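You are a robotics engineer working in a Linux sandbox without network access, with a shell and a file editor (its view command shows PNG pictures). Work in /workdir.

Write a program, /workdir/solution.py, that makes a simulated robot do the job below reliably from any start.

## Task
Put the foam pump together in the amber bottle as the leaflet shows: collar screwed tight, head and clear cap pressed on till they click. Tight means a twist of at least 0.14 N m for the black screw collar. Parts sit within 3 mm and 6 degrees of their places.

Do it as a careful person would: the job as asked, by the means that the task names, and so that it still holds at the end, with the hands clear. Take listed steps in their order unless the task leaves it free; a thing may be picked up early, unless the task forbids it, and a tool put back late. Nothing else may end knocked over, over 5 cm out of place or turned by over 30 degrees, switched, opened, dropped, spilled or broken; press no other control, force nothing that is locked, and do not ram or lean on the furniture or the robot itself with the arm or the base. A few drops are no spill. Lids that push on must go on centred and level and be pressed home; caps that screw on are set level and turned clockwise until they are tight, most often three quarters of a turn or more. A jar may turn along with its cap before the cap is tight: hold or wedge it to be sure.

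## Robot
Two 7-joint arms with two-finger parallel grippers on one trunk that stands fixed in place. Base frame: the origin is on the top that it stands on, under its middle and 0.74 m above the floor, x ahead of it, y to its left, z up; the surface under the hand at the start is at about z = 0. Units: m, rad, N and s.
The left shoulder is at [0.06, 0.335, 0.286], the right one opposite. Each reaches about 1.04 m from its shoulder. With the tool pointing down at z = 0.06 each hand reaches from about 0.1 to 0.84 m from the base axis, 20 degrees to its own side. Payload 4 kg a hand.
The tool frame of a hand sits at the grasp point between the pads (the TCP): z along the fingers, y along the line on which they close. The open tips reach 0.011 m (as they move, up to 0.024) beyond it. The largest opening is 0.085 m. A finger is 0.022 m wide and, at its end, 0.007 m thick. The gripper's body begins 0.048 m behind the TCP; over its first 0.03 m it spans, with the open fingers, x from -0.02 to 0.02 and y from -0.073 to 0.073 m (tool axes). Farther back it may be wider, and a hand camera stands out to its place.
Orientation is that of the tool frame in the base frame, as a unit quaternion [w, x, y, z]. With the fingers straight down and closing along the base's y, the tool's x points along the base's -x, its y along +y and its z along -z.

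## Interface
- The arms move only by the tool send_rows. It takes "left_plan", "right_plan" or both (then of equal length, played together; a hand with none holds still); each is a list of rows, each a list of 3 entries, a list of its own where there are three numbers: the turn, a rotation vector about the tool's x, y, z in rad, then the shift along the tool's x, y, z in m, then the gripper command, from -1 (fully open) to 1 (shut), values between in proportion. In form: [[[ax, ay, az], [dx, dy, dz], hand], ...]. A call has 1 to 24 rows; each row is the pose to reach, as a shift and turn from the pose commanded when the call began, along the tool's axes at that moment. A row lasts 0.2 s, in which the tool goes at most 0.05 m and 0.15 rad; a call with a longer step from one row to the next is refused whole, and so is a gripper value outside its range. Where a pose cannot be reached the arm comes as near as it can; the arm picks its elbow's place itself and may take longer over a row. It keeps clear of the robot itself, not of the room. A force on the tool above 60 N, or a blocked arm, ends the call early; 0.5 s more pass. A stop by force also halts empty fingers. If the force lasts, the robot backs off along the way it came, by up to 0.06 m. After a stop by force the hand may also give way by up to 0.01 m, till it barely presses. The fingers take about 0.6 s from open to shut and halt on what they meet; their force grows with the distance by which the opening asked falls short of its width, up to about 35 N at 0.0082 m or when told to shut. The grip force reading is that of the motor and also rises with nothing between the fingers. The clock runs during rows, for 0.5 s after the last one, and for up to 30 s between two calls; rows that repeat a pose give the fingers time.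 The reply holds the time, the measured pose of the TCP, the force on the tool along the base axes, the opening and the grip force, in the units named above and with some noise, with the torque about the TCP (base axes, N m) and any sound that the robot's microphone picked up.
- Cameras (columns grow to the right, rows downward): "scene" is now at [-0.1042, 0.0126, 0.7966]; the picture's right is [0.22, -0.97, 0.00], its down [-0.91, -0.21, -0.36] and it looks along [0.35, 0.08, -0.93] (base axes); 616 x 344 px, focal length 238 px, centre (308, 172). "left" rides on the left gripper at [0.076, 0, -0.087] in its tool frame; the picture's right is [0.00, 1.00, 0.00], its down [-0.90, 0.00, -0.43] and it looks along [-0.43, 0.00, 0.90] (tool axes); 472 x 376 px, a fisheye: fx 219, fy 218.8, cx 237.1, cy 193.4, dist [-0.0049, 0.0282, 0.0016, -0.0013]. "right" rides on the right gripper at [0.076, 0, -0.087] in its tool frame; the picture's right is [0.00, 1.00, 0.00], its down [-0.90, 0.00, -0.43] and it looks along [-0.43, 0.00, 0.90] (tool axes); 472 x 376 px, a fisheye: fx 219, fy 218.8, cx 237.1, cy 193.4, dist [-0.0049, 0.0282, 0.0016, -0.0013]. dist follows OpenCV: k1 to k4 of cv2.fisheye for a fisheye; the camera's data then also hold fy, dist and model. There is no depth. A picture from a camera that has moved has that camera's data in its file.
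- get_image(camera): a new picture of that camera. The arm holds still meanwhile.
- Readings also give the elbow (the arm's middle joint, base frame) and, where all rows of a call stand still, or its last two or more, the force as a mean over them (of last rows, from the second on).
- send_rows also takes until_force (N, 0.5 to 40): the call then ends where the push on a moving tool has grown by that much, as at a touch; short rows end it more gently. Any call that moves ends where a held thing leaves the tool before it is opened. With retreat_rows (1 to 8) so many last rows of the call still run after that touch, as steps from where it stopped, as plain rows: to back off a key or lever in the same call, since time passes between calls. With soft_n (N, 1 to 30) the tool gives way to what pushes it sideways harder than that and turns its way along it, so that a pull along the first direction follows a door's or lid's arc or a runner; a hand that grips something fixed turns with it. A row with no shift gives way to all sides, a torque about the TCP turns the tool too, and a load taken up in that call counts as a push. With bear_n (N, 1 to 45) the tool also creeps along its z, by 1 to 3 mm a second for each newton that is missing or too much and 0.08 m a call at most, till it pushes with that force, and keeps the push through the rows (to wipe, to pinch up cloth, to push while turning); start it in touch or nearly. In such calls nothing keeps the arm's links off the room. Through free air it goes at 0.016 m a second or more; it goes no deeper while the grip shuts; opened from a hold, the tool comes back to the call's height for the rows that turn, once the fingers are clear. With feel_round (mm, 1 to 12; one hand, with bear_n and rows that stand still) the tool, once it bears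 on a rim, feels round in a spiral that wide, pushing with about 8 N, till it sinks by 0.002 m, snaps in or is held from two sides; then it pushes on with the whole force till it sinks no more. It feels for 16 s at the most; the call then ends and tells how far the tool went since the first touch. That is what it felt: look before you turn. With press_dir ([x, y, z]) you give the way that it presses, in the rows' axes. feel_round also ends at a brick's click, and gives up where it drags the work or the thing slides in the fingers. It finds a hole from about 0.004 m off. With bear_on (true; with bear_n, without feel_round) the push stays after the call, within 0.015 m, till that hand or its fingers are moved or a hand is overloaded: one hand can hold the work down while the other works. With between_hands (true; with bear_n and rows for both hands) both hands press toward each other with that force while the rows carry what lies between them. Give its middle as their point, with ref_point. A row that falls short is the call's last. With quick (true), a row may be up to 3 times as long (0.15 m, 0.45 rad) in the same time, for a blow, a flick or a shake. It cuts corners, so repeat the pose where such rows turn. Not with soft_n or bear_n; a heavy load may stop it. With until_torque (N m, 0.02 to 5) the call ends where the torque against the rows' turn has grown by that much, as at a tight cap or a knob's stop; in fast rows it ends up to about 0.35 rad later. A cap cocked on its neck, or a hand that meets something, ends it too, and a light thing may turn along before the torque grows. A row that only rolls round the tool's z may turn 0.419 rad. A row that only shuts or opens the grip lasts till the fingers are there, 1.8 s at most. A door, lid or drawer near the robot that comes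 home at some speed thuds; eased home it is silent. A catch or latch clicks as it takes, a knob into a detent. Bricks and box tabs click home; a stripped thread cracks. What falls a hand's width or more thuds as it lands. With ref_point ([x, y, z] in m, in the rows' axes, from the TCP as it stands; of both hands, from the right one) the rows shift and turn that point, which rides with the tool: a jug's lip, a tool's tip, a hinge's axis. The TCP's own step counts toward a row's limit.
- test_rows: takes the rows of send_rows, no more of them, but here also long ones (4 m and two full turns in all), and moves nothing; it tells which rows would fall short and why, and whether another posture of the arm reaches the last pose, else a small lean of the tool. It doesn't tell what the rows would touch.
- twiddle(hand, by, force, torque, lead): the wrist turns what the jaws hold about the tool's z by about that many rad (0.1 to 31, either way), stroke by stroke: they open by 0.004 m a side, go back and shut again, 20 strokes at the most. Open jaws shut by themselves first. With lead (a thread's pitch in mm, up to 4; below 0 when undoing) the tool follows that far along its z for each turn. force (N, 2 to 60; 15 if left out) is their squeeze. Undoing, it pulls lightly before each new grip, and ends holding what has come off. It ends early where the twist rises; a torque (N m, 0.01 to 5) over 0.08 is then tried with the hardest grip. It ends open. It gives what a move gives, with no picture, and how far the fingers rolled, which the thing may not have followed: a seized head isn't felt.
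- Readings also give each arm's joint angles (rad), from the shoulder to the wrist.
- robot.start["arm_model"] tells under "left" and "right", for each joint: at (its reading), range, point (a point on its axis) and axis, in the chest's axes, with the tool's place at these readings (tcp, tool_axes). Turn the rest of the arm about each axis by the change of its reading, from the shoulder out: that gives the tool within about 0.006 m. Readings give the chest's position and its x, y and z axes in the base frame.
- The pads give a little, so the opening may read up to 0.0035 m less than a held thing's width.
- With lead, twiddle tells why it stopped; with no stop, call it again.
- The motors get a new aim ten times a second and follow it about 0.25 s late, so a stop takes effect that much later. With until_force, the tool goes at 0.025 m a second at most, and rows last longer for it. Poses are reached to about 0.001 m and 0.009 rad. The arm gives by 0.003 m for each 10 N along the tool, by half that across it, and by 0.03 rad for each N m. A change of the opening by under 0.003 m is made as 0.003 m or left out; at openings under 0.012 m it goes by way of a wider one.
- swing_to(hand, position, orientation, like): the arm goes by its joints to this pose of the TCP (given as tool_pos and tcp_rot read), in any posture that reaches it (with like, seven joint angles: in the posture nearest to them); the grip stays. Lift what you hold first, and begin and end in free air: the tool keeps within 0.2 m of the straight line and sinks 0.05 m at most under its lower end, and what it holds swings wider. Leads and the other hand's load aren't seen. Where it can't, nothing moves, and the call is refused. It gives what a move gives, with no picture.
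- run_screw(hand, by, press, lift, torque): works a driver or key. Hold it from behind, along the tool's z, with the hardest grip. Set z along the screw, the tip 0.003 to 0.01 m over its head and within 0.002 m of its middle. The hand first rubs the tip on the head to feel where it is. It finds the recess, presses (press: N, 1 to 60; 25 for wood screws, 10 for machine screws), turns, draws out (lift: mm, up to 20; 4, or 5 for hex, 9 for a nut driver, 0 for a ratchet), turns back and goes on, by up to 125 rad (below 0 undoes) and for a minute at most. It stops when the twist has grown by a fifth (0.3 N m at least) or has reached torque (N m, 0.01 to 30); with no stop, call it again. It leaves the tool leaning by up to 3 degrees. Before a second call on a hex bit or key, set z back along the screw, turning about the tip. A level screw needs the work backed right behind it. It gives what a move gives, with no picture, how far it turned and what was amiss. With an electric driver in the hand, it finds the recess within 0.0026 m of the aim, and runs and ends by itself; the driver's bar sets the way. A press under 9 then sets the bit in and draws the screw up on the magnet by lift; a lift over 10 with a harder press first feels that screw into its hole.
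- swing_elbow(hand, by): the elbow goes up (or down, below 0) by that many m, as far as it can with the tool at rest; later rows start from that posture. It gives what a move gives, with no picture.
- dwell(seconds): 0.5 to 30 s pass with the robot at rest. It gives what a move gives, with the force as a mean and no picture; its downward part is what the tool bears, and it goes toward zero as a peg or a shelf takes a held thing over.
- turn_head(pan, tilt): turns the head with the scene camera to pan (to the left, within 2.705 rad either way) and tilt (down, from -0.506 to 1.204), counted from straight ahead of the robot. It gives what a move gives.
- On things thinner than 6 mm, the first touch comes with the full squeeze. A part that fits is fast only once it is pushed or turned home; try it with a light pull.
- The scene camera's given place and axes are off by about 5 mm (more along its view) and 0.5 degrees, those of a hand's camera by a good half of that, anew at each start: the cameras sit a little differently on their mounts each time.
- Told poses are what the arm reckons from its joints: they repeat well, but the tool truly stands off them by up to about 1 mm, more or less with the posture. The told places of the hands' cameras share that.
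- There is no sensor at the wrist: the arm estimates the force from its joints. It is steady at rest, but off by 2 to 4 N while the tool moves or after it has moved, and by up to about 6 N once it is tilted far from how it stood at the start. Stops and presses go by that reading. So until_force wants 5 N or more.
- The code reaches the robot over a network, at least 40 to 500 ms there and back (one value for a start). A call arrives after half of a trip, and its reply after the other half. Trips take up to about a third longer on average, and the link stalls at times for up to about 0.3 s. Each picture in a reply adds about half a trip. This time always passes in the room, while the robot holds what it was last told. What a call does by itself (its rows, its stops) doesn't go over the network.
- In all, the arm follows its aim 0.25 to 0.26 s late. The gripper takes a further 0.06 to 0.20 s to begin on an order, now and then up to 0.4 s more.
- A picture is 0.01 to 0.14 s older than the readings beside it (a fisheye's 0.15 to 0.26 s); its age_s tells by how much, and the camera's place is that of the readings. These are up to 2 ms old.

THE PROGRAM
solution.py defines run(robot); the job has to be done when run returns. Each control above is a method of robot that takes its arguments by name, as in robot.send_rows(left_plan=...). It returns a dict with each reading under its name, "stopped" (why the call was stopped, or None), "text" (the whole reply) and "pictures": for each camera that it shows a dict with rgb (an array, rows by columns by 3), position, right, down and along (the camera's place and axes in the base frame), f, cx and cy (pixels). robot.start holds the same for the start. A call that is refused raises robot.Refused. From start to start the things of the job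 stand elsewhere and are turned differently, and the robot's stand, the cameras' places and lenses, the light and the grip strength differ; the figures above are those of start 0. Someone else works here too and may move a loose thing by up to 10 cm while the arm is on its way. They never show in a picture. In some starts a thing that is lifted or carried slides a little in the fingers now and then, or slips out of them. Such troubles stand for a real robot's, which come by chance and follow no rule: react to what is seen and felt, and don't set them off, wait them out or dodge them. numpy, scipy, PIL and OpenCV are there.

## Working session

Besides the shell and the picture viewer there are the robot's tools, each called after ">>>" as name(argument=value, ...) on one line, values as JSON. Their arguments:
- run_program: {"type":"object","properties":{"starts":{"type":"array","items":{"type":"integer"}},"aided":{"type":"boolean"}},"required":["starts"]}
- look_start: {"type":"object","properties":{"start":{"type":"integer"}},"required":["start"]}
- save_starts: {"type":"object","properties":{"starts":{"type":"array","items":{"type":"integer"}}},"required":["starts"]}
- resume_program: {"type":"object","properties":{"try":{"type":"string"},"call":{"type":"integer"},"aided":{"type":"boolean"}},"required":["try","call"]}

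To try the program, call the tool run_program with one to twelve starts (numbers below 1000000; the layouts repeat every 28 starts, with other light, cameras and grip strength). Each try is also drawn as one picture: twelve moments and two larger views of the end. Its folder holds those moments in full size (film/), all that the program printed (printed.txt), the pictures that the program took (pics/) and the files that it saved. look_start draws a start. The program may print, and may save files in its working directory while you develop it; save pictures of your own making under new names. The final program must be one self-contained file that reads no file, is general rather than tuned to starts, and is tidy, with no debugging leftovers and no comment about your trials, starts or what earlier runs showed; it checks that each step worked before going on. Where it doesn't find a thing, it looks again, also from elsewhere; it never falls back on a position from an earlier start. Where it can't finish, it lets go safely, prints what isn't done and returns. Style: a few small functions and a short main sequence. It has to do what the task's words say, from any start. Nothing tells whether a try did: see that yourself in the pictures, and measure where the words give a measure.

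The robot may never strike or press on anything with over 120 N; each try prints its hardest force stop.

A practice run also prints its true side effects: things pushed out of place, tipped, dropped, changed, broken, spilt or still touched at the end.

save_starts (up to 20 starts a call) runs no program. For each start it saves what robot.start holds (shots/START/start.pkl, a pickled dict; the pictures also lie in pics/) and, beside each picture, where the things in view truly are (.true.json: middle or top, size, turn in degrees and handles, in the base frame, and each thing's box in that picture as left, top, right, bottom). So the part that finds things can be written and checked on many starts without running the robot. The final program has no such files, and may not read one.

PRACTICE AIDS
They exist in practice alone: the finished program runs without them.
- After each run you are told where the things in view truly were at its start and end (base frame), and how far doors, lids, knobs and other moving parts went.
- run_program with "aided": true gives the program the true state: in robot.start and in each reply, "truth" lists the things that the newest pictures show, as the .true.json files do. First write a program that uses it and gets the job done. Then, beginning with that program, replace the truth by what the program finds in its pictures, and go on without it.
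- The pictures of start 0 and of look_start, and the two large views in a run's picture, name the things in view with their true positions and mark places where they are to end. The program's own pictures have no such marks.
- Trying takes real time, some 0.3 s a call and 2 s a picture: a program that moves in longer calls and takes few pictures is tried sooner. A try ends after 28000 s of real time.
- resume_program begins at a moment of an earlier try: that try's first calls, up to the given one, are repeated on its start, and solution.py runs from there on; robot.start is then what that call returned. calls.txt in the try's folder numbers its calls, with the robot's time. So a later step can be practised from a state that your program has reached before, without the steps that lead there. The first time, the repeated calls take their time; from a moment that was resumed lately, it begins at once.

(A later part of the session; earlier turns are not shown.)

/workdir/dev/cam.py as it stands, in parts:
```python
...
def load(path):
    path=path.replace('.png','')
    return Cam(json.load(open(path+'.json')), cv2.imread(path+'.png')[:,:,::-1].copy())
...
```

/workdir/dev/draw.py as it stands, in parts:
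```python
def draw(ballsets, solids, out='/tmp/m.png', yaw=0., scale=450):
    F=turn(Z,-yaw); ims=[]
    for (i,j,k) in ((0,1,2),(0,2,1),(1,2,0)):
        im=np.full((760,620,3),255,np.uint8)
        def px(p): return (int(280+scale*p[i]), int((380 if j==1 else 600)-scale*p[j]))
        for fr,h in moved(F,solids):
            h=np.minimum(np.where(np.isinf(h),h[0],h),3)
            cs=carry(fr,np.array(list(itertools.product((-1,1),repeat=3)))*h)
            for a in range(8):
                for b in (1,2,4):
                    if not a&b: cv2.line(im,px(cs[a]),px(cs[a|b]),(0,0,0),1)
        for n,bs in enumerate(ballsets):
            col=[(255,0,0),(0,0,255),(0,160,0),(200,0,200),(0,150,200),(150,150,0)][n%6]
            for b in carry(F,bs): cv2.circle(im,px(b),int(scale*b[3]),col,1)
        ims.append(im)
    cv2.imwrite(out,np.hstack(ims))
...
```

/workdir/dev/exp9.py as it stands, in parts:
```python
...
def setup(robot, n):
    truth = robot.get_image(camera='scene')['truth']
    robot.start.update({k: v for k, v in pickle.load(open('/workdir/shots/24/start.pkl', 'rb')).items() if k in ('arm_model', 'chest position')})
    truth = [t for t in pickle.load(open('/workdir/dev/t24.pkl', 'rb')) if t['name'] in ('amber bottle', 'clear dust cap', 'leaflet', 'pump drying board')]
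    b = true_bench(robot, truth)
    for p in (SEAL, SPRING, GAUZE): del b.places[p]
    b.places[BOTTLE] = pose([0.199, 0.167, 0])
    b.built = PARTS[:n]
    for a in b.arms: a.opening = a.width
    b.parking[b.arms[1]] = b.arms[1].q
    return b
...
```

>>> run_program(starts=[5,19,20,21,22,23,24,25,26,27], aided=true)

```text
start 5: the program ran to its end; ended at 215 s after 60 calls; force stops 0; side effects: none; picture: runs/043_start5/film.png
truly, at the start (base frame, m): amber bottle middle [0.166, -0.217, 0.057], turned -41.0 degrees; neck seal middle [0.193, -0.337, 0.026], turned -49.0 degrees; pump barrel middle [0.391, -0.444, 0.072], turned -49.0 degrees; pump spring middle [0.239, -0.39, 0.035], turned -49.0 degrees; teal piston middle [0.211, -0.232, 0.009], turned 21.0 degrees; yellow gauze insert middle [0.284, -0.443, 0.031], turned -49.0 degrees; black screw collar middle [0.329, -0.306, 0.025], turned 82.0 degrees; white pump head middle [0.258, -0.421, 0.02], turned -122.0 degrees; clear dust cap middle [0.345, -0.391, 0.036], turned -49.0 degrees; leaflet middle [0.299, 0.044, 0.133], turned -49.0 degrees; pump drying board middle [0.292, -0.391, 0.047], turned -49.0 degrees
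truly, at the end (base frame, m): amber bottle middle [0.166, -0.217, 0.057], turned -41.0 degrees; neck seal middle [0.201, -0.341, 0.026], turned -46.0 degrees; pump barrel middle [0.405, -0.436, 0.072], turned -54.0 degrees; pump spring middle [0.25, -0.392, 0.035], turned -46.0 degrees; teal piston middle [0.211, -0.232, 0.009], turned 21.0 degrees; yellow gauze insert middle [0.298, -0.442, 0.031], turned -46.0 degrees; black screw collar middle [0.335, -0.301, 0.025], turned 86.0 degrees; white pump head middle [0.27, -0.422, 0.02], turned -119.0 degrees; clear dust cap middle [0.355, -0.386, 0.036], turned -46.0 degrees; leaflet middle [0.299, 0.044, 0.133], turned -49.0 degrees
teal piston no free way for the left arm

start 19: the program ran to its end; ended at 162 s after 59 calls; force stops 0; side effects: none; picture: runs/043_start19/film.png
truly, at the start (base frame, m): amber bottle middle [0.197, 0.152, 0.057], turned -123.0 degrees; neck seal middle [0.112, 0.015, 0.026], turned -90.0 degrees; pump barrel middle [0.192, -0.195, 0.072], turned -90.0 degrees; pump spring middle [0.112, -0.055, 0.035], turned -90.0 degrees; teal piston middle [0.22, 0.098, 0.009], turned -4.0 degrees; yellow gauze insert middle [0.112, -0.125, 0.031], turned -90.0 degrees; black screw collar middle [0.192, -0.055, 0.028], turned -90.0 degrees; white pump head middle [0.057, -0.156, 0.011], turned -177.0 degrees; clear dust cap middle [0.192, -0.125, 0.036], turned -90.0 degrees; leaflet middle [0.435, 0.272, 0.133], turned -89.0 degrees
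truly, at the end (base frame, m): amber bottle middle [0.197, 0.152, 0.057], turned -123.0 degrees; neck seal middle [0.135, -0.029, 0.026], turned -73.0 degrees; pump barrel middle [0.276, -0.204, 0.072], turned -80.0 degrees; pump spring middle [0.144, -0.141, 0.014], turned -133.0 degrees; teal piston middle [0.22, 0.098, 0.009], turned -4.0 degrees; yellow gauze insert middle [0.266, -0.162, 0.014], turned 96.0 degrees; black screw collar middle [0.239, -0.068, 0.028], turned -73.0 degrees; white pump head middle [0.057, -0.156, 0.011], turned -177.0 degrees; clear dust cap middle [0.256, -0.135, 0.036], turned -73.0 degrees; pump drying board middle [0.205, -0.116, 0.047], turned -72.0 degrees

start 20: the program ran to its end; ended at 130 s after 54 calls; force stops 0; side effects: none; picture: runs/043_start20/film.png
truly, at the start (base frame, m): amber bottle middle [0.185, 0.177, 0.057], turned -110.0 degrees; neck seal middle [0.101, 0.006, 0.026], turned -87.0 degrees; pump barrel middle [0.243, -0.241, 0.012], turned -79.0 degrees; pump spring middle [0.105, -0.064, 0.035], turned -87.0 degrees; teal piston middle [0.174, 0.028, 0.035], turned 9.0 degrees; yellow gauze insert middle [0.108, -0.134, 0.031], turned -87.0 degrees; black screw collar middle [0.184, -0.061, 0.028], turned -87.0 degrees; white pump head middle [0.082, -0.193, 0.02], turned 84.0 degrees; clear dust cap middle [0.188, -0.131, 0.036], turned -87.0 degrees; leaflet middle [0.427, 0.315, 0.133], turned -109.0 degrees
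truly, at the end (base frame, m): amber bottle middle [0.185, 0.177, 0.057], turned -110.0 degrees; neck seal middle [0.101, 0.006, 0.026], turned -87.0 degrees; pump barrel middle [0.243, -0.241, 0.012], turned -79.0 degrees; pump spring middle [0.105, -0.064, 0.035], turned -87.0 degrees; teal piston middle [0.174, 0.028, 0.035], turned 9.0 degrees; yellow gauze insert middle [0.108, -0.134, 0.031], turned -87.0 degrees; black screw collar middle [0.184, -0.061, 0.028], turned -87.0 degrees; white pump head middle [0.082, -0.193, 0.02], turned 84.0 degrees; clear dust cap middle [0.188, -0.131, 0.036], turned -87.0 degrees; leaflet middle [0.427, 0.315, 0.133], turned -109.0 degrees

start 21: the program ran to its end; ended at 192 s after 69 calls; force stops 0; side effects: none; picture: runs/043_start21/film.png
truly, at the start (base frame, m): amber bottle middle [0.193, 0.108, 0.057], turned -96.0 degrees; neck seal middle [0.112, 0.015, 0.026], turned -90.0 degrees; pump barrel middle [0.223, -0.202, 0.018], turned -38.0 degrees; pump spring middle [0.112, -0.055, 0.035], turned -90.0 degrees; teal piston middle [0.281, 0.056, 0.009], turned 99.0 degrees; yellow gauze insert middle [0.112, -0.125, 0.031], turned -90.0 degrees; black screw collar middle [0.192, -0.055, 0.028], turned -90.0 degrees; white pump head middle [0.059, -0.254, 0.011], turned -145.0 degrees; clear dust cap middle [0.192, -0.125, 0.036], turned -90.0 degrees; leaflet middle [0.418, 0.309, 0.133], turned -87.0 degrees; pump drying board middle [0.152, -0.09, 0.047], turned -90.0 degrees
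truly, at the end (base frame, m): amber bottle middle [0.193, 0.108, 0.057], turned -96.0 degrees; neck seal middle [0.112, 0.015, 0.026], turned -90.0 degrees; pump barrel middle [0.223, -0.202, 0.018], turned -38.0 degrees; pump spring middle [0.112, -0.055, 0.035], turned -90.0 degrees; teal piston middle [0.281, 0.056, 0.009], turned 99.0 degrees; yellow gauze insert middle [0.112, -0.125, 0.031], turned -90.0 degrees; black screw collar middle [0.192, -0.055, 0.028], turned -90.0 degrees; white pump head middle [0.059, -0.254, 0.011], turned -145.0 degrees; clear dust cap middle [0.192, -0.125, 0.036], turned -90.0 degrees

start 22: the program ran to its end; ended at 181 s after 61 calls; force stops 0; side effects: none; picture: runs/043_start22/film.png
truly, at the start (base frame, m): amber bottle middle [0.148, 0.12, 0.057], turned -111.0 degrees; neck seal middle [0.112, 0.015, 0.026], turned -90.0 degrees; pump barrel middle [0.252, -0.194, 0.012], turned 162.0 degrees; pump spring middle [0.112, -0.055, 0.035], turned -90.0 degrees; teal piston middle [0.17, 0.019, 0.035], turned -137.0 degrees; yellow gauze insert middle [0.112, -0.125, 0.031], turned -90.0 degrees; black screw collar middle [0.246, -0.037, 0.023], turned -82.0 degrees; white pump head middle [0.129, -0.208, 0.021], turned -94.0 degrees; clear dust cap middle [0.061, -0.156, 0.032], turned -99.0 degrees; leaflet middle [0.422, 0.184, 0.133], turned -95.0 degrees
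truly, at the end (base frame, m): amber bottle middle [0.148, 0.12, 0.057], turned -111.0 degrees; neck seal middle [0.112, 0.015, 0.026], turned -90.0 degrees; pump barrel middle [0.252, -0.194, 0.012], turned 162.0 degrees; pump spring middle [0.112, -0.055, 0.035], turned -90.0 degrees; teal piston middle [0.17, 0.019, 0.035], turned -137.0 degrees; yellow gauze insert middle [0.112, -0.125, 0.031], turned -90.0 degrees; black screw collar middle [0.246, -0.037, 0.023], turned -82.0 degrees; white pump head middle [0.129, -0.208, 0.021], turned -94.0 degrees; clear dust cap middle [0.061, -0.156, 0.032], turned -99.0 degrees; leaflet middle [0.422, 0.184, 0.133], turned -95.0 degrees

start 23: the program ran to its end; ended at 160 s after 66 calls; force stops 0; side effects: none; picture: runs/043_start23/film.png
truly, at the start (base frame, m): amber bottle middle [0.204, 0.173, 0.057], turned -79.0 degrees; neck seal middle [0.112, 0.015, 0.026], turned -90.0 degrees; pump barrel middle [0.192, -0.195, 0.072], turned -90.0 degrees; pump spring middle [0.112, -0.055, 0.035], turned -90.0 degrees; teal piston middle [0.022, -0.134, 0.009], turned 91.0 degrees; yellow gauze insert middle [0.112, -0.125, 0.031], turned -90.0 degrees; black screw collar middle [0.189, 0.0, 0.028], turned -33.0 degrees; white pump head middle [0.134, -0.159, 0.02], turned 74.0 degrees; clear dust cap middle [0.192, -0.125, 0.036], turned -90.0 degrees; leaflet middle [0.408, 0.181, 0.133], turned -93.0 degrees; pump drying board middle [0.152, -0.09, 0.047], turned -90.0 degrees
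truly, at the end (base frame, m): amber bottle middle [0.204, 0.173, 0.057], turned -79.0 degrees; neck seal middle [0.112, 0.015, 0.026], turned -90.0 degrees; pump barrel middle [0.192, -0.195, 0.072], turned -90.0 degrees; pump spring middle [0.112, -0.055, 0.035], turned -90.0 degrees; teal piston middle [0.022, -0.134, 0.009], turned 91.0 degrees; yellow gauze insert middle [0.112, -0.125, 0.031], turned -90.0 degrees; black screw collar middle [0.189, 0.0, 0.028], turned -33.0 degrees; white pump head middle [0.134, -0.159, 0.02], turned 74.0 degrees; clear dust cap middle [0.192, -0.125, 0.036], turned -90.0 degrees

start 24: the program ran to its end; ended at 145 s after 63 calls; force stops 0; side effects: none; picture: runs/043_start24/film.png
truly, at the start (base frame, m): amber bottle middle [0.199, 0.166, 0.057], turned -102.0 degrees; neck seal middle [0.112, 0.015, 0.026], turned -90.0 degrees; pump barrel middle [0.192, -0.195, 0.072], turned -90.0 degrees; pump spring middle [0.112, -0.055, 0.035], turned -90.0 degrees; teal piston middle [0.172, 0.005, 0.035], turned -25.0 degrees; yellow gauze insert middle [0.112, -0.125, 0.031], turned -90.0 degrees; black screw collar middle [0.192, -0.055, 0.028], turned -90.0 degrees; white pump head middle [0.032, -0.241, 0.011], turned -141.0 degrees; clear dust cap middle [0.192, -0.125, 0.036], turned -90.0 degrees; leaflet middle [0.414, 0.129, 0.133], turned -81.0 degrees; pump drying board middle [0.152, -0.09, 0.047], turned -90.0 degrees
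truly, at the end (base frame, m): amber bottle middle [0.199, 0.166, 0.057], turned -102.0 degrees; neck seal middle [0.112, 0.015, 0.026], turned -90.0 degrees; pump barrel middle [0.192, -0.195, 0.072], turned -90.0 degrees; pump spring middle [0.112, -0.055, 0.035], turned -90.0 degrees; teal piston middle [0.172, 0.005, 0.035], turned -25.0 degrees; yellow gauze insert middle [0.112, -0.125, 0.031], turned -90.0 degrees; black screw collar middle [0.192, -0.055, 0.028], turned -90.0 degrees; white pump head middle [0.032, -0.241, 0.011], turned -141.0 degrees; clear dust cap middle [0.192, -0.125, 0.036], turned -90.0 degrees

start 25: the program ran to its end; ended at 109 s after 58 calls; force stops 0; side effects: none; picture: runs/043_start25/film.png
truly, at the start (base frame, m): amber bottle middle [0.159, 0.174, 0.057], turned -82.0 degrees; neck seal middle [0.112, 0.015, 0.026], turned -90.0 degrees; pump barrel middle [0.111, -0.175, 0.019], turned 127.0 degrees; pump spring middle [0.112, -0.055, 0.035], turned -90.0 degrees; teal piston middle [0.226, 0.008, 0.035], turned -109.0 degrees; yellow gauze insert middle [0.112, -0.125, 0.031], turned -90.0 degrees; black screw collar middle [0.192, -0.055, 0.028], turned -90.0 degrees; white pump head middle [0.178, 0.075, 0.011], turned 4.0 degrees; clear dust cap middle [0.192, -0.125, 0.036], turned -90.0 degrees; leaflet middle [0.418, 0.169, 0.133], turned -81.0 degrees; pump drying board middle [0.152, -0.09, 0.047], turned -90.0 degrees
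truly, at the end (base frame, m): amber bottle middle [0.159, 0.174, 0.057], turned -82.0 degrees; neck seal middle [0.112, 0.015, 0.026], turned -90.0 degrees; pump barrel middle [0.111, -0.175, 0.019], turned 127.0 degrees; pump spring middle [0.112, -0.055, 0.035], turned -90.0 degrees; teal piston middle [0.226, 0.008, 0.035], turned -109.0 degrees; yellow gauze insert middle [0.112, -0.125, 0.031], turned -90.0 degrees; black screw collar middle [0.192, -0.055, 0.028], turned -90.0 degrees; white pump head middle [0.178, 0.075, 0.011], turned 4.0 degrees; clear dust cap middle [0.192, -0.125, 0.036], turned -90.0 degrees

start 26: the program ran to its end; ended at 106 s after 52 calls; force stops 0; side effects: none; picture: runs/043_start26/film.png
truly, at the start (base frame, m): amber bottle middle [0.186, 0.135, 0.057], turned -92.0 degrees; neck seal middle [0.112, 0.015, 0.026], turned -90.0 degrees; pump barrel middle [0.231, -0.189, 0.016], turned -19.0 degrees; pump spring middle [0.112, -0.055, 0.035], turned -90.0 degrees; teal piston middle [0.201, 0.037, 0.035], turned 171.0 degrees; yellow gauze insert middle [0.112, -0.125, 0.031], turned -90.0 degrees; black screw collar middle [0.192, -0.055, 0.028], turned -90.0 degrees; white pump head middle [0.096, -0.223, 0.02], turned -176.0 degrees; clear dust cap middle [0.192, -0.125, 0.036], turned -90.0 degrees; leaflet middle [0.41, 0.287, 0.133], turned -104.0 degrees
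truly, at the end (base frame, m): amber bottle middle [0.186, 0.135, 0.057], turned -92.0 degrees; neck seal middle [0.112, 0.015, 0.026], turned -90.0 degrees; pump barrel middle [0.231, -0.189, 0.016], turned -19.0 degrees; pump spring middle [0.112, -0.055, 0.035], turned -90.0 degrees; teal piston middle [0.201, 0.037, 0.035], turned 171.0 degrees; yellow gauze insert middle [0.112, -0.125, 0.031], turned -90.0 degrees; black screw collar middle [0.192, -0.055, 0.028], turned -90.0 degrees; white pump head middle [0.096, -0.223, 0.02], turned -176.0 degrees; clear dust cap middle [0.192, -0.125, 0.036], turned -90.0 degrees; leaflet middle [0.41, 0.287, 0.133], turned -104.0 degrees

start 27: the program ran to its end; ended at 137 s after 60 calls; force stops 0; side effects: none; picture: runs/043_start27/film.png
truly, at the start (base frame, m): amber bottle middle [0.165, 0.143, 0.057], turned -73.0 degrees; neck seal middle [0.112, 0.015, 0.026], turned -90.0 degrees; pump barrel middle [0.192, -0.195, 0.072], turned -90.0 degrees; pump spring middle [0.112, -0.055, 0.035], turned -90.0 degrees; teal piston middle [0.252, 0.091, 0.009], turned 173.0 degrees; yellow gauze insert middle [0.112, -0.125, 0.031], turned -90.0 degrees; black screw collar middle [0.192, -0.055, 0.028], turned -90.0 degrees; white pump head middle [0.106, -0.225, 0.02], turned 128.0 degrees; clear dust cap middle [0.192, -0.125, 0.036], turned -90.0 degrees; leaflet middle [0.415, 0.183, 0.133], turned -86.0 degrees; pump drying board middle [0.152, -0.09, 0.047], turned -90.0 degrees
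truly, at the end (base frame, m): amber bottle middle [0.165, 0.143, 0.057], turned -73.0 degrees; neck seal middle [0.112, 0.015, 0.026], turned -90.0 degrees; pump barrel middle [0.192, -0.195, 0.072], turned -90.0 degrees; pump spring middle [0.112, -0.055, 0.035], turned -90.0 degrees; teal piston middle [0.252, 0.091, 0.009], turned 173.0 degrees; yellow gauze insert middle [0.112, -0.125, 0.031], turned -90.0 degrees; black screw collar middle [0.192, -0.055, 0.028], turned -90.0 degrees; white pump head middle [0.106, -0.225, 0.02], turned 128.0 degrees; clear dust cap middle [0.192, -0.125, 0.036], turned -90.0 degrees
swing False left [0.16, 0.03, -0.3, 1.95, 0.24, 0.98, -0.35] [-0.2, 0.02, -0.3, 1.6, 0.24, 0.82, 1.09] got [-0.05, 0.02, -0.14, 1.6, 0.22, 0.82, 1.1] [0.582 0.329 0.458] 128.4
```

View /workdir/runs/043_start19/film.png

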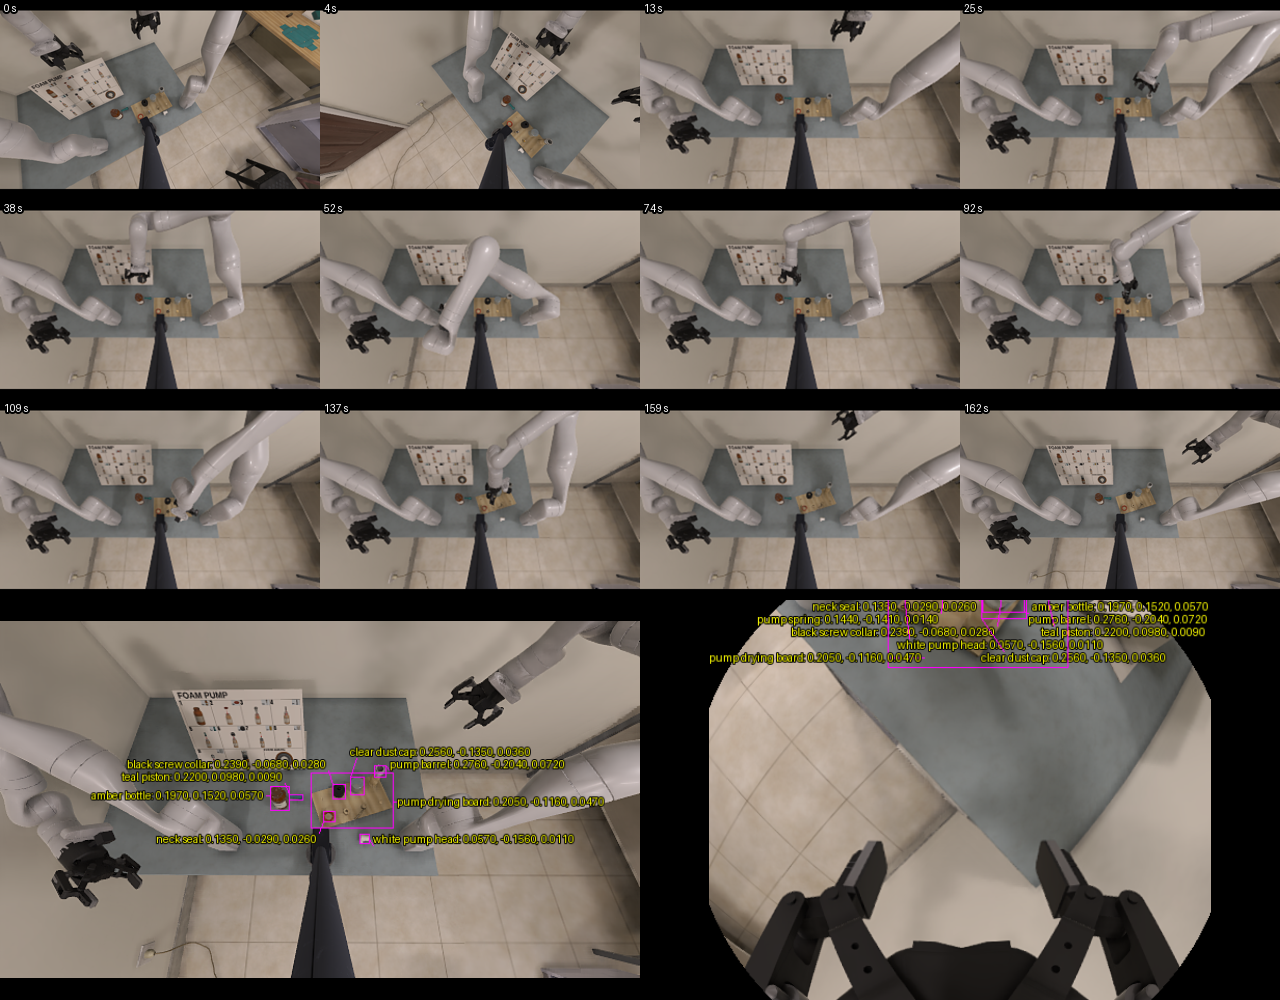

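```bash
cd /workdir && python3 - <<'EOF'
import pickle,numpy as np
for n in (19,5):
    L=pickle.load(open(f'runs/043_start{n}/log.pkl','rb'))['log']
    for i,e in enumerate(L):
        t={x['name']:x for x in e['truth']}
        print(n,i,e['tag'],e['cam'],[ (k.split()[-1],t[k]['centre'][:2]) for k in ('pump barrel','neck seal') if k in t],np.round(e['tool'][e['cam']=='right'][:3,3],2))
EOF
```

```text
19 0 room scene [('barrel', [0.192, -0.195]), ('seal', [0.112, 0.015])] [0.42 0.19 0.35]
19 1 room scene [('barrel', [0.192, -0.195]), ('seal', [0.112, 0.015])] [0.42 0.19 0.35]
19 2 room scene [('barrel', [0.192, -0.195]), ('seal', [0.112, 0.015])] [0.42 0.19 0.35]
19 3 survey right [('barrel', [0.192, -0.195]), ('seal', [0.112, 0.015])] [ 0.24 -0.17  0.18]
19 4 survey right [('barrel', [0.192, -0.195]), ('seal', [0.112, 0.015])] [ 0.27 -0.26  0.17]
19 5 survey right [('barrel', [0.192, -0.195]), ('seal', [0.112, 0.015])] [ 0.21 -0.13  0.2 ]
19 6 survey right [('barrel', [0.192, -0.195]), ('seal', [0.112, 0.015])] [ 0.29 -0.09  0.16]
19 7 survey right [('barrel', [0.192, -0.195]), ('seal', [0.112, 0.015])] [0.27 0.02 0.16]
19 8 survey right [('barrel', [0.192, -0.195]), ('seal', [0.112, 0.015])] [0.21 0.08 0.2 ]
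19 9 amber bottle right [('barrel', [0.192, -0.195]), ('seal', [0.112, 0.015])] [0.26 0.14 0.2 ]
19 10 amber bottle right [('barrel', [0.192, -0.195]), ('seal', [0.112, 0.015])] [0.09 0.16 0.16]
19 11 pump barrel right [('barrel', [0.192, -0.195]), ('seal', [0.112, 0.015])] [ 0.24 -0.14  0.13]
19 12 pump barrel right [('barrel', [0.192, -0.195]), ('seal', [0.112, 0.015])] [ 0.24 -0.13  0.12]
19 13 teal piston right [('barrel', [0.192, -0.195]), ('seal', [0.112, 0.015])] [0.3  0.07 0.12]
19 14 teal piston right [('barrel', [0.192, -0.195]), ('seal', [0.112, 0.015])] [0.25 0.11 0.15]
19 15 black screw collar right [('barrel', [0.192, -0.195]), ('seal', [0.112, 0.015])] [0.2  0.01 0.13]
19 16 black screw collar right [('barrel', [0.192, -0.195]), ('seal', [0.112, 0.015])] [ 0.2  -0.07  0.15]
19 17 white pump head right [('barrel', [0.192, -0.195]), ('seal', [0.112, 0.015])] [ 0.08 -0.08  0.12]
19 18 white pump head right [('barrel', [0.192, -0.195]), ('seal', [0.112, 0.015])] [ 0.09 -0.15  0.15]
19 19 clear dust cap right [('barrel', [0.192, -0.195]), ('seal', [0.112, 0.015])] [ 0.24 -0.12  0.14]
19 20 clear dust cap right [('barrel', [0.276, -0.204]), ('seal', [0.135, -0.029])] [ 0.21 -0.17  0.14]
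19 21 pump spring right [('barrel', [0.276, -0.204]), ('seal', [0.135, -0.029])] [ 0.18 -0.09  0.13]
19 22 pump spring right [('barrel', [0.276, -0.204]), ('seal', [0.135, -0.029])] [ 0.16 -0.11  0.14]
19 23 parked scene [('barrel', [0.276, -0.204]), ('seal', [0.135, -0.029])] [-0.12  0.48  0.24]
5 0 room scene [('barrel', [0.391, -0.444]), ('seal', [0.193, -0.337])] [0.36 0.26 0.24]
5 1 room scene [('barrel', [0.391, -0.444]), ('seal', [0.193, -0.337])] [0.36 0.26 0.24]
5 2 room scene [('barrel', [0.391, -0.444]), ('seal', [0.193, -0.337])] [0.36 0.26 0.24]
5 3 survey right [('barrel', [0.391, -0.444]), ('seal', [0.193, -0.337])] [ 0.44 -0.47  0.2 ]
5 4 survey right [('barrel', [0.391, -0.444]), ('seal', [0.193, -0.337])] [ 0.4  -0.42  0.19]
5 5 survey right [('barrel', [0.391, -0.444]), ('seal', [0.193, -0.337])] [ 0.35 -0.29  0.17]
5 6 survey right [('barrel', [0.391, -0.444]), ('seal', [0.193, -0.337])] [ 0.33 -0.35  0.2 ]
5 7 survey right [('barrel', [0.391, -0.444]), ('seal', [0.193, -0.337])] [ 0.26 -0.16  0.16]
5 8 survey right [('barrel', [0.391, -0.444]), ('seal', [0.193, -0.337])] [ 0.23 -0.36  0.18]
5 9 amber bottle right [('barrel', [0.391, -0.444]), ('seal', [0.193, -0.337])] [ 0.22 -0.19  0.21]
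5 10 amber bottle right [('barrel', [0.391, -0.444]), ('seal', [0.193, -0.337])] [ 0.23 -0.28  0.18]
5 11 pump barrel right [('barrel', [0.391, -0.444]), ('seal', [0.193, -0.338])] [ 0.4  -0.46  0.15]
5 12 pump barrel right [('barrel', [0.391, -0.444]), ('seal', [0.193, -0.338])] [ 0.4  -0.43  0.15]
5 13 teal piston right [('barrel', [0.39, -0.444]), ('seal', [0.194, -0.337])] [ 0.3  -0.23  0.11]
5 14 black screw collar left [('barrel', [0.39, -0.444]), ('seal', [0.194, -0.337])] [ 0.34 -0.23  0.13]
5 15 black screw collar left [('barrel', [0.39, -0.444]), ('seal', [0.194, -0.337])] [ 0.32 -0.3   0.15]
5 16 white pump head left [('barrel', [0.39, -0.444]), ('seal', [0.194, -0.337])] [ 0.3  -0.38  0.13]
5 17 white pump head right [('barrel', [0.39, -0.444]), ('seal', [0.194, -0.337])] [ 0.31 -0.39  0.13]
5 18 clear dust cap right [('barrel', [0.39, -0.444]), ('seal', [0.194, -0.337])] [ 0.37 -0.36  0.14]
5 19 clear dust cap right [('barrel', [0.404, -0.437]), ('seal', [0.201, -0.341])] [ 0.35 -0.42  0.15]
5 20 pump spring right [('barrel', [0.405, -0.436]), ('seal', [0.201, -0.341])] [ 0.26 -0.44  0.14]
5 21 pump spring right [('barrel', [0.405, -0.436]), ('seal', [0.201, -0.341])] [ 0.29 -0.38  0.14]
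5 22 parked scene [('barrel', [0.405, -0.436]), ('seal', [0.201, -0.341])] [0.42 0.2  0.22]
```

```bash
cd /workdir
cat > dev/ds.py <<'EOF'
import pickle, glob
def dataset(n):
    return pickle.load(open(sorted(glob.glob(f'/workdir/runs/04[0-3]_start{n}/log.pkl'))[-1],'rb'))
EOF
cat > dev/t.py <<'EOF'
import sys; sys.path.insert(0,'/workdir/dev')
from ds import *; import numpy as np, cv2
n=int(sys.argv[1]); L=dataset(n)['log']; ims=[]
for i in map(int,sys.argv[2:]):
    e=L[i]; im=np.ascontiguousarray(np.array(e['pic']['rgb'])[:,:,::-1]); cv2.putText(im,f"{i} {e['tag']}",(3,14),0,0.5,(0,255,255),1); ims.append(im)
cv2.imwrite('/tmp/m.png',np.vstack([np.hstack(ims[k:k+3]) for k in range(0,len(ims),3)]))
print({k:v for k,v in L[3]['pic'].items() if k!='rgb'}); print(L[3]['truth'][0])
EOF
python3 dev/t.py 22 3 5 7 9 11 13 15 17 19
```

```text
{'position': array([ 0.1883, -0.1759,  0.2909]), 'right': array([ 0.0611,  0.9751, -0.213 ]), 'down': array([ 0.9854, -0.025 ,  0.1682]), 'along': array([ 0.1587, -0.2203, -0.9625]), 'f': 219.0, 'cx': 237.1, 'cy': 193.4, 'fy': 218.8, 'dist': array([-0.0049,  0.0282,  0.0016, -0.0013]), 'model': 'fisheye', 'age_s': 0.251}
{'name': 'amber bottle', 'centre': [0.148, 0.12, 0.057], 'size': [0.056, 0.056, 0.113], 'yaw': -111.0, 'tilt': 0, 'foot_top_z': [0.0, 0.113]}
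```

View /tmp/m.png

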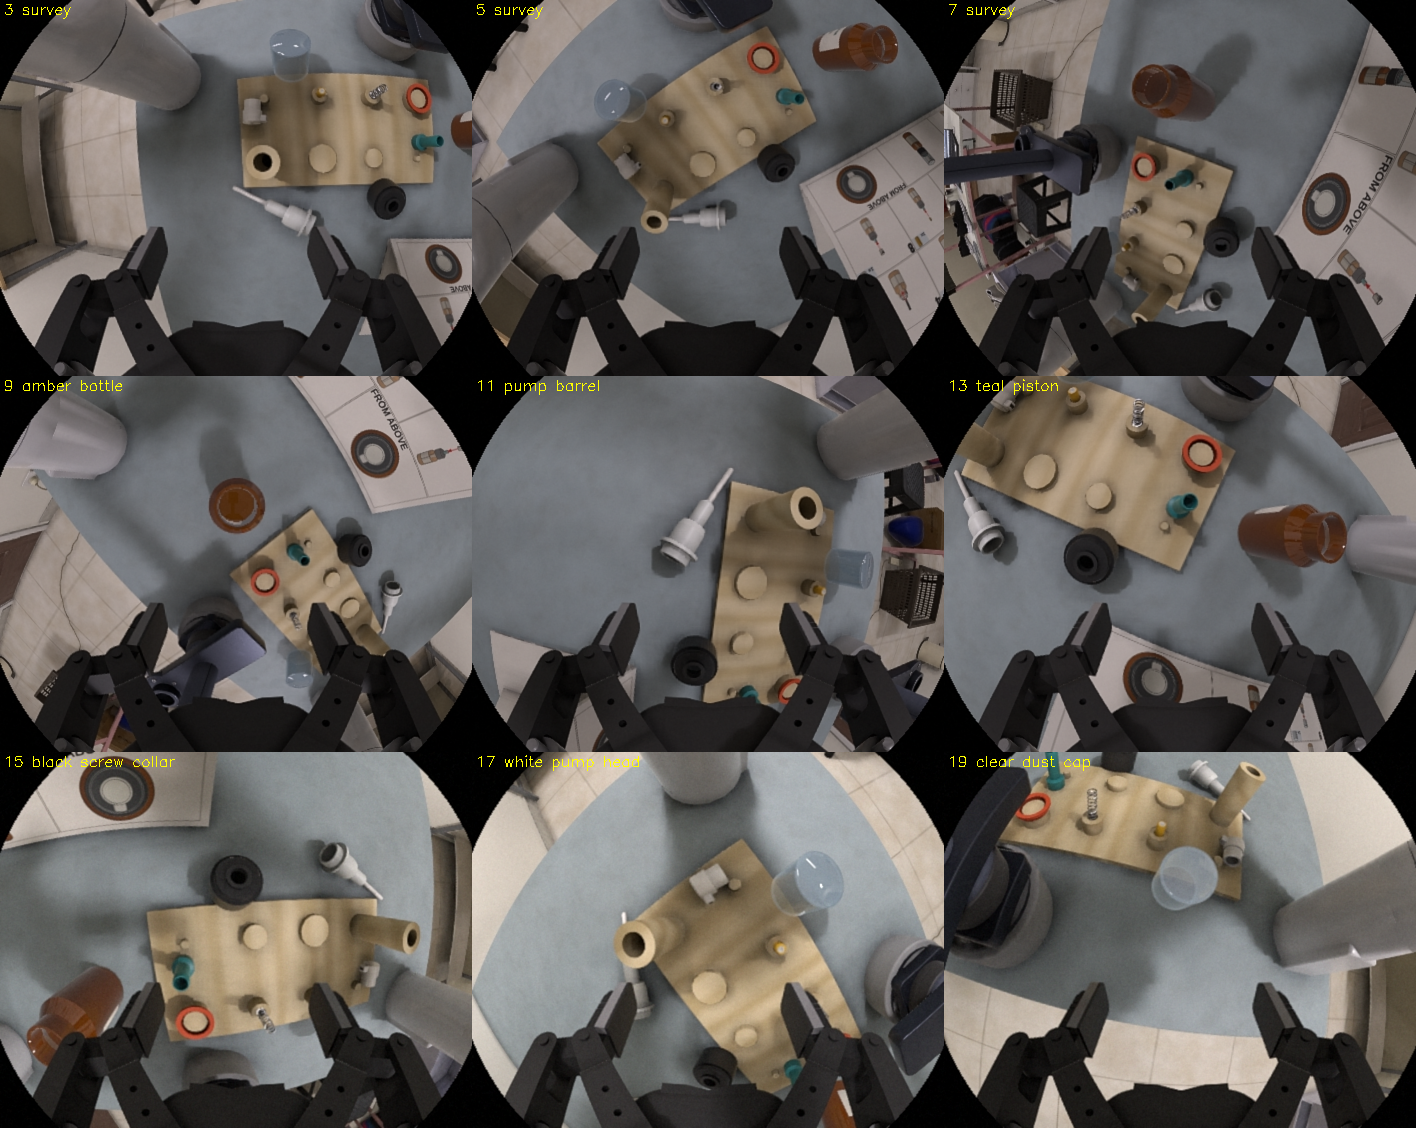

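```bash
cd /workdir && cat > dev/t.py <<'EOF'
import sys; sys.path.insert(0,'/workdir/dev')
from ds import *; import numpy as np, cv2
ims=[]
for n in range(28):
    e=dataset(n)['log'][2]; im=np.ascontiguousarray(np.array(e['pic']['rgb'])[:,:,::-1]); im=cv2.resize(im,None,fx=.55,fy=.55,interpolation=cv2.INTER_AREA); cv2.putText(im,f"{n}",(3,14),0,0.5,(0,255,255),1); ims.append(im)
cv2.imwrite('/tmp/m.png',np.vstack([np.hstack(ims[k:k+4]) for k in range(0,len(ims),4)]))
print({k:v for k,v in e['pic'].items() if k!='rgb'})
EOF
python3 dev/t.py
```

```text
{'position': array([-0.1027, -0.    ,  0.7968]), 'right': array([ 2.e-04, -1.e+00,  0.e+00]), 'down': array([-9.314e-01, -2.000e-04, -3.639e-01]), 'along': array([ 3.639e-01,  1.000e-04, -9.314e-01]), 'f': 247.8, 'cx': 308.0, 'cy': 172.0, 'age_s': 0.027}
```

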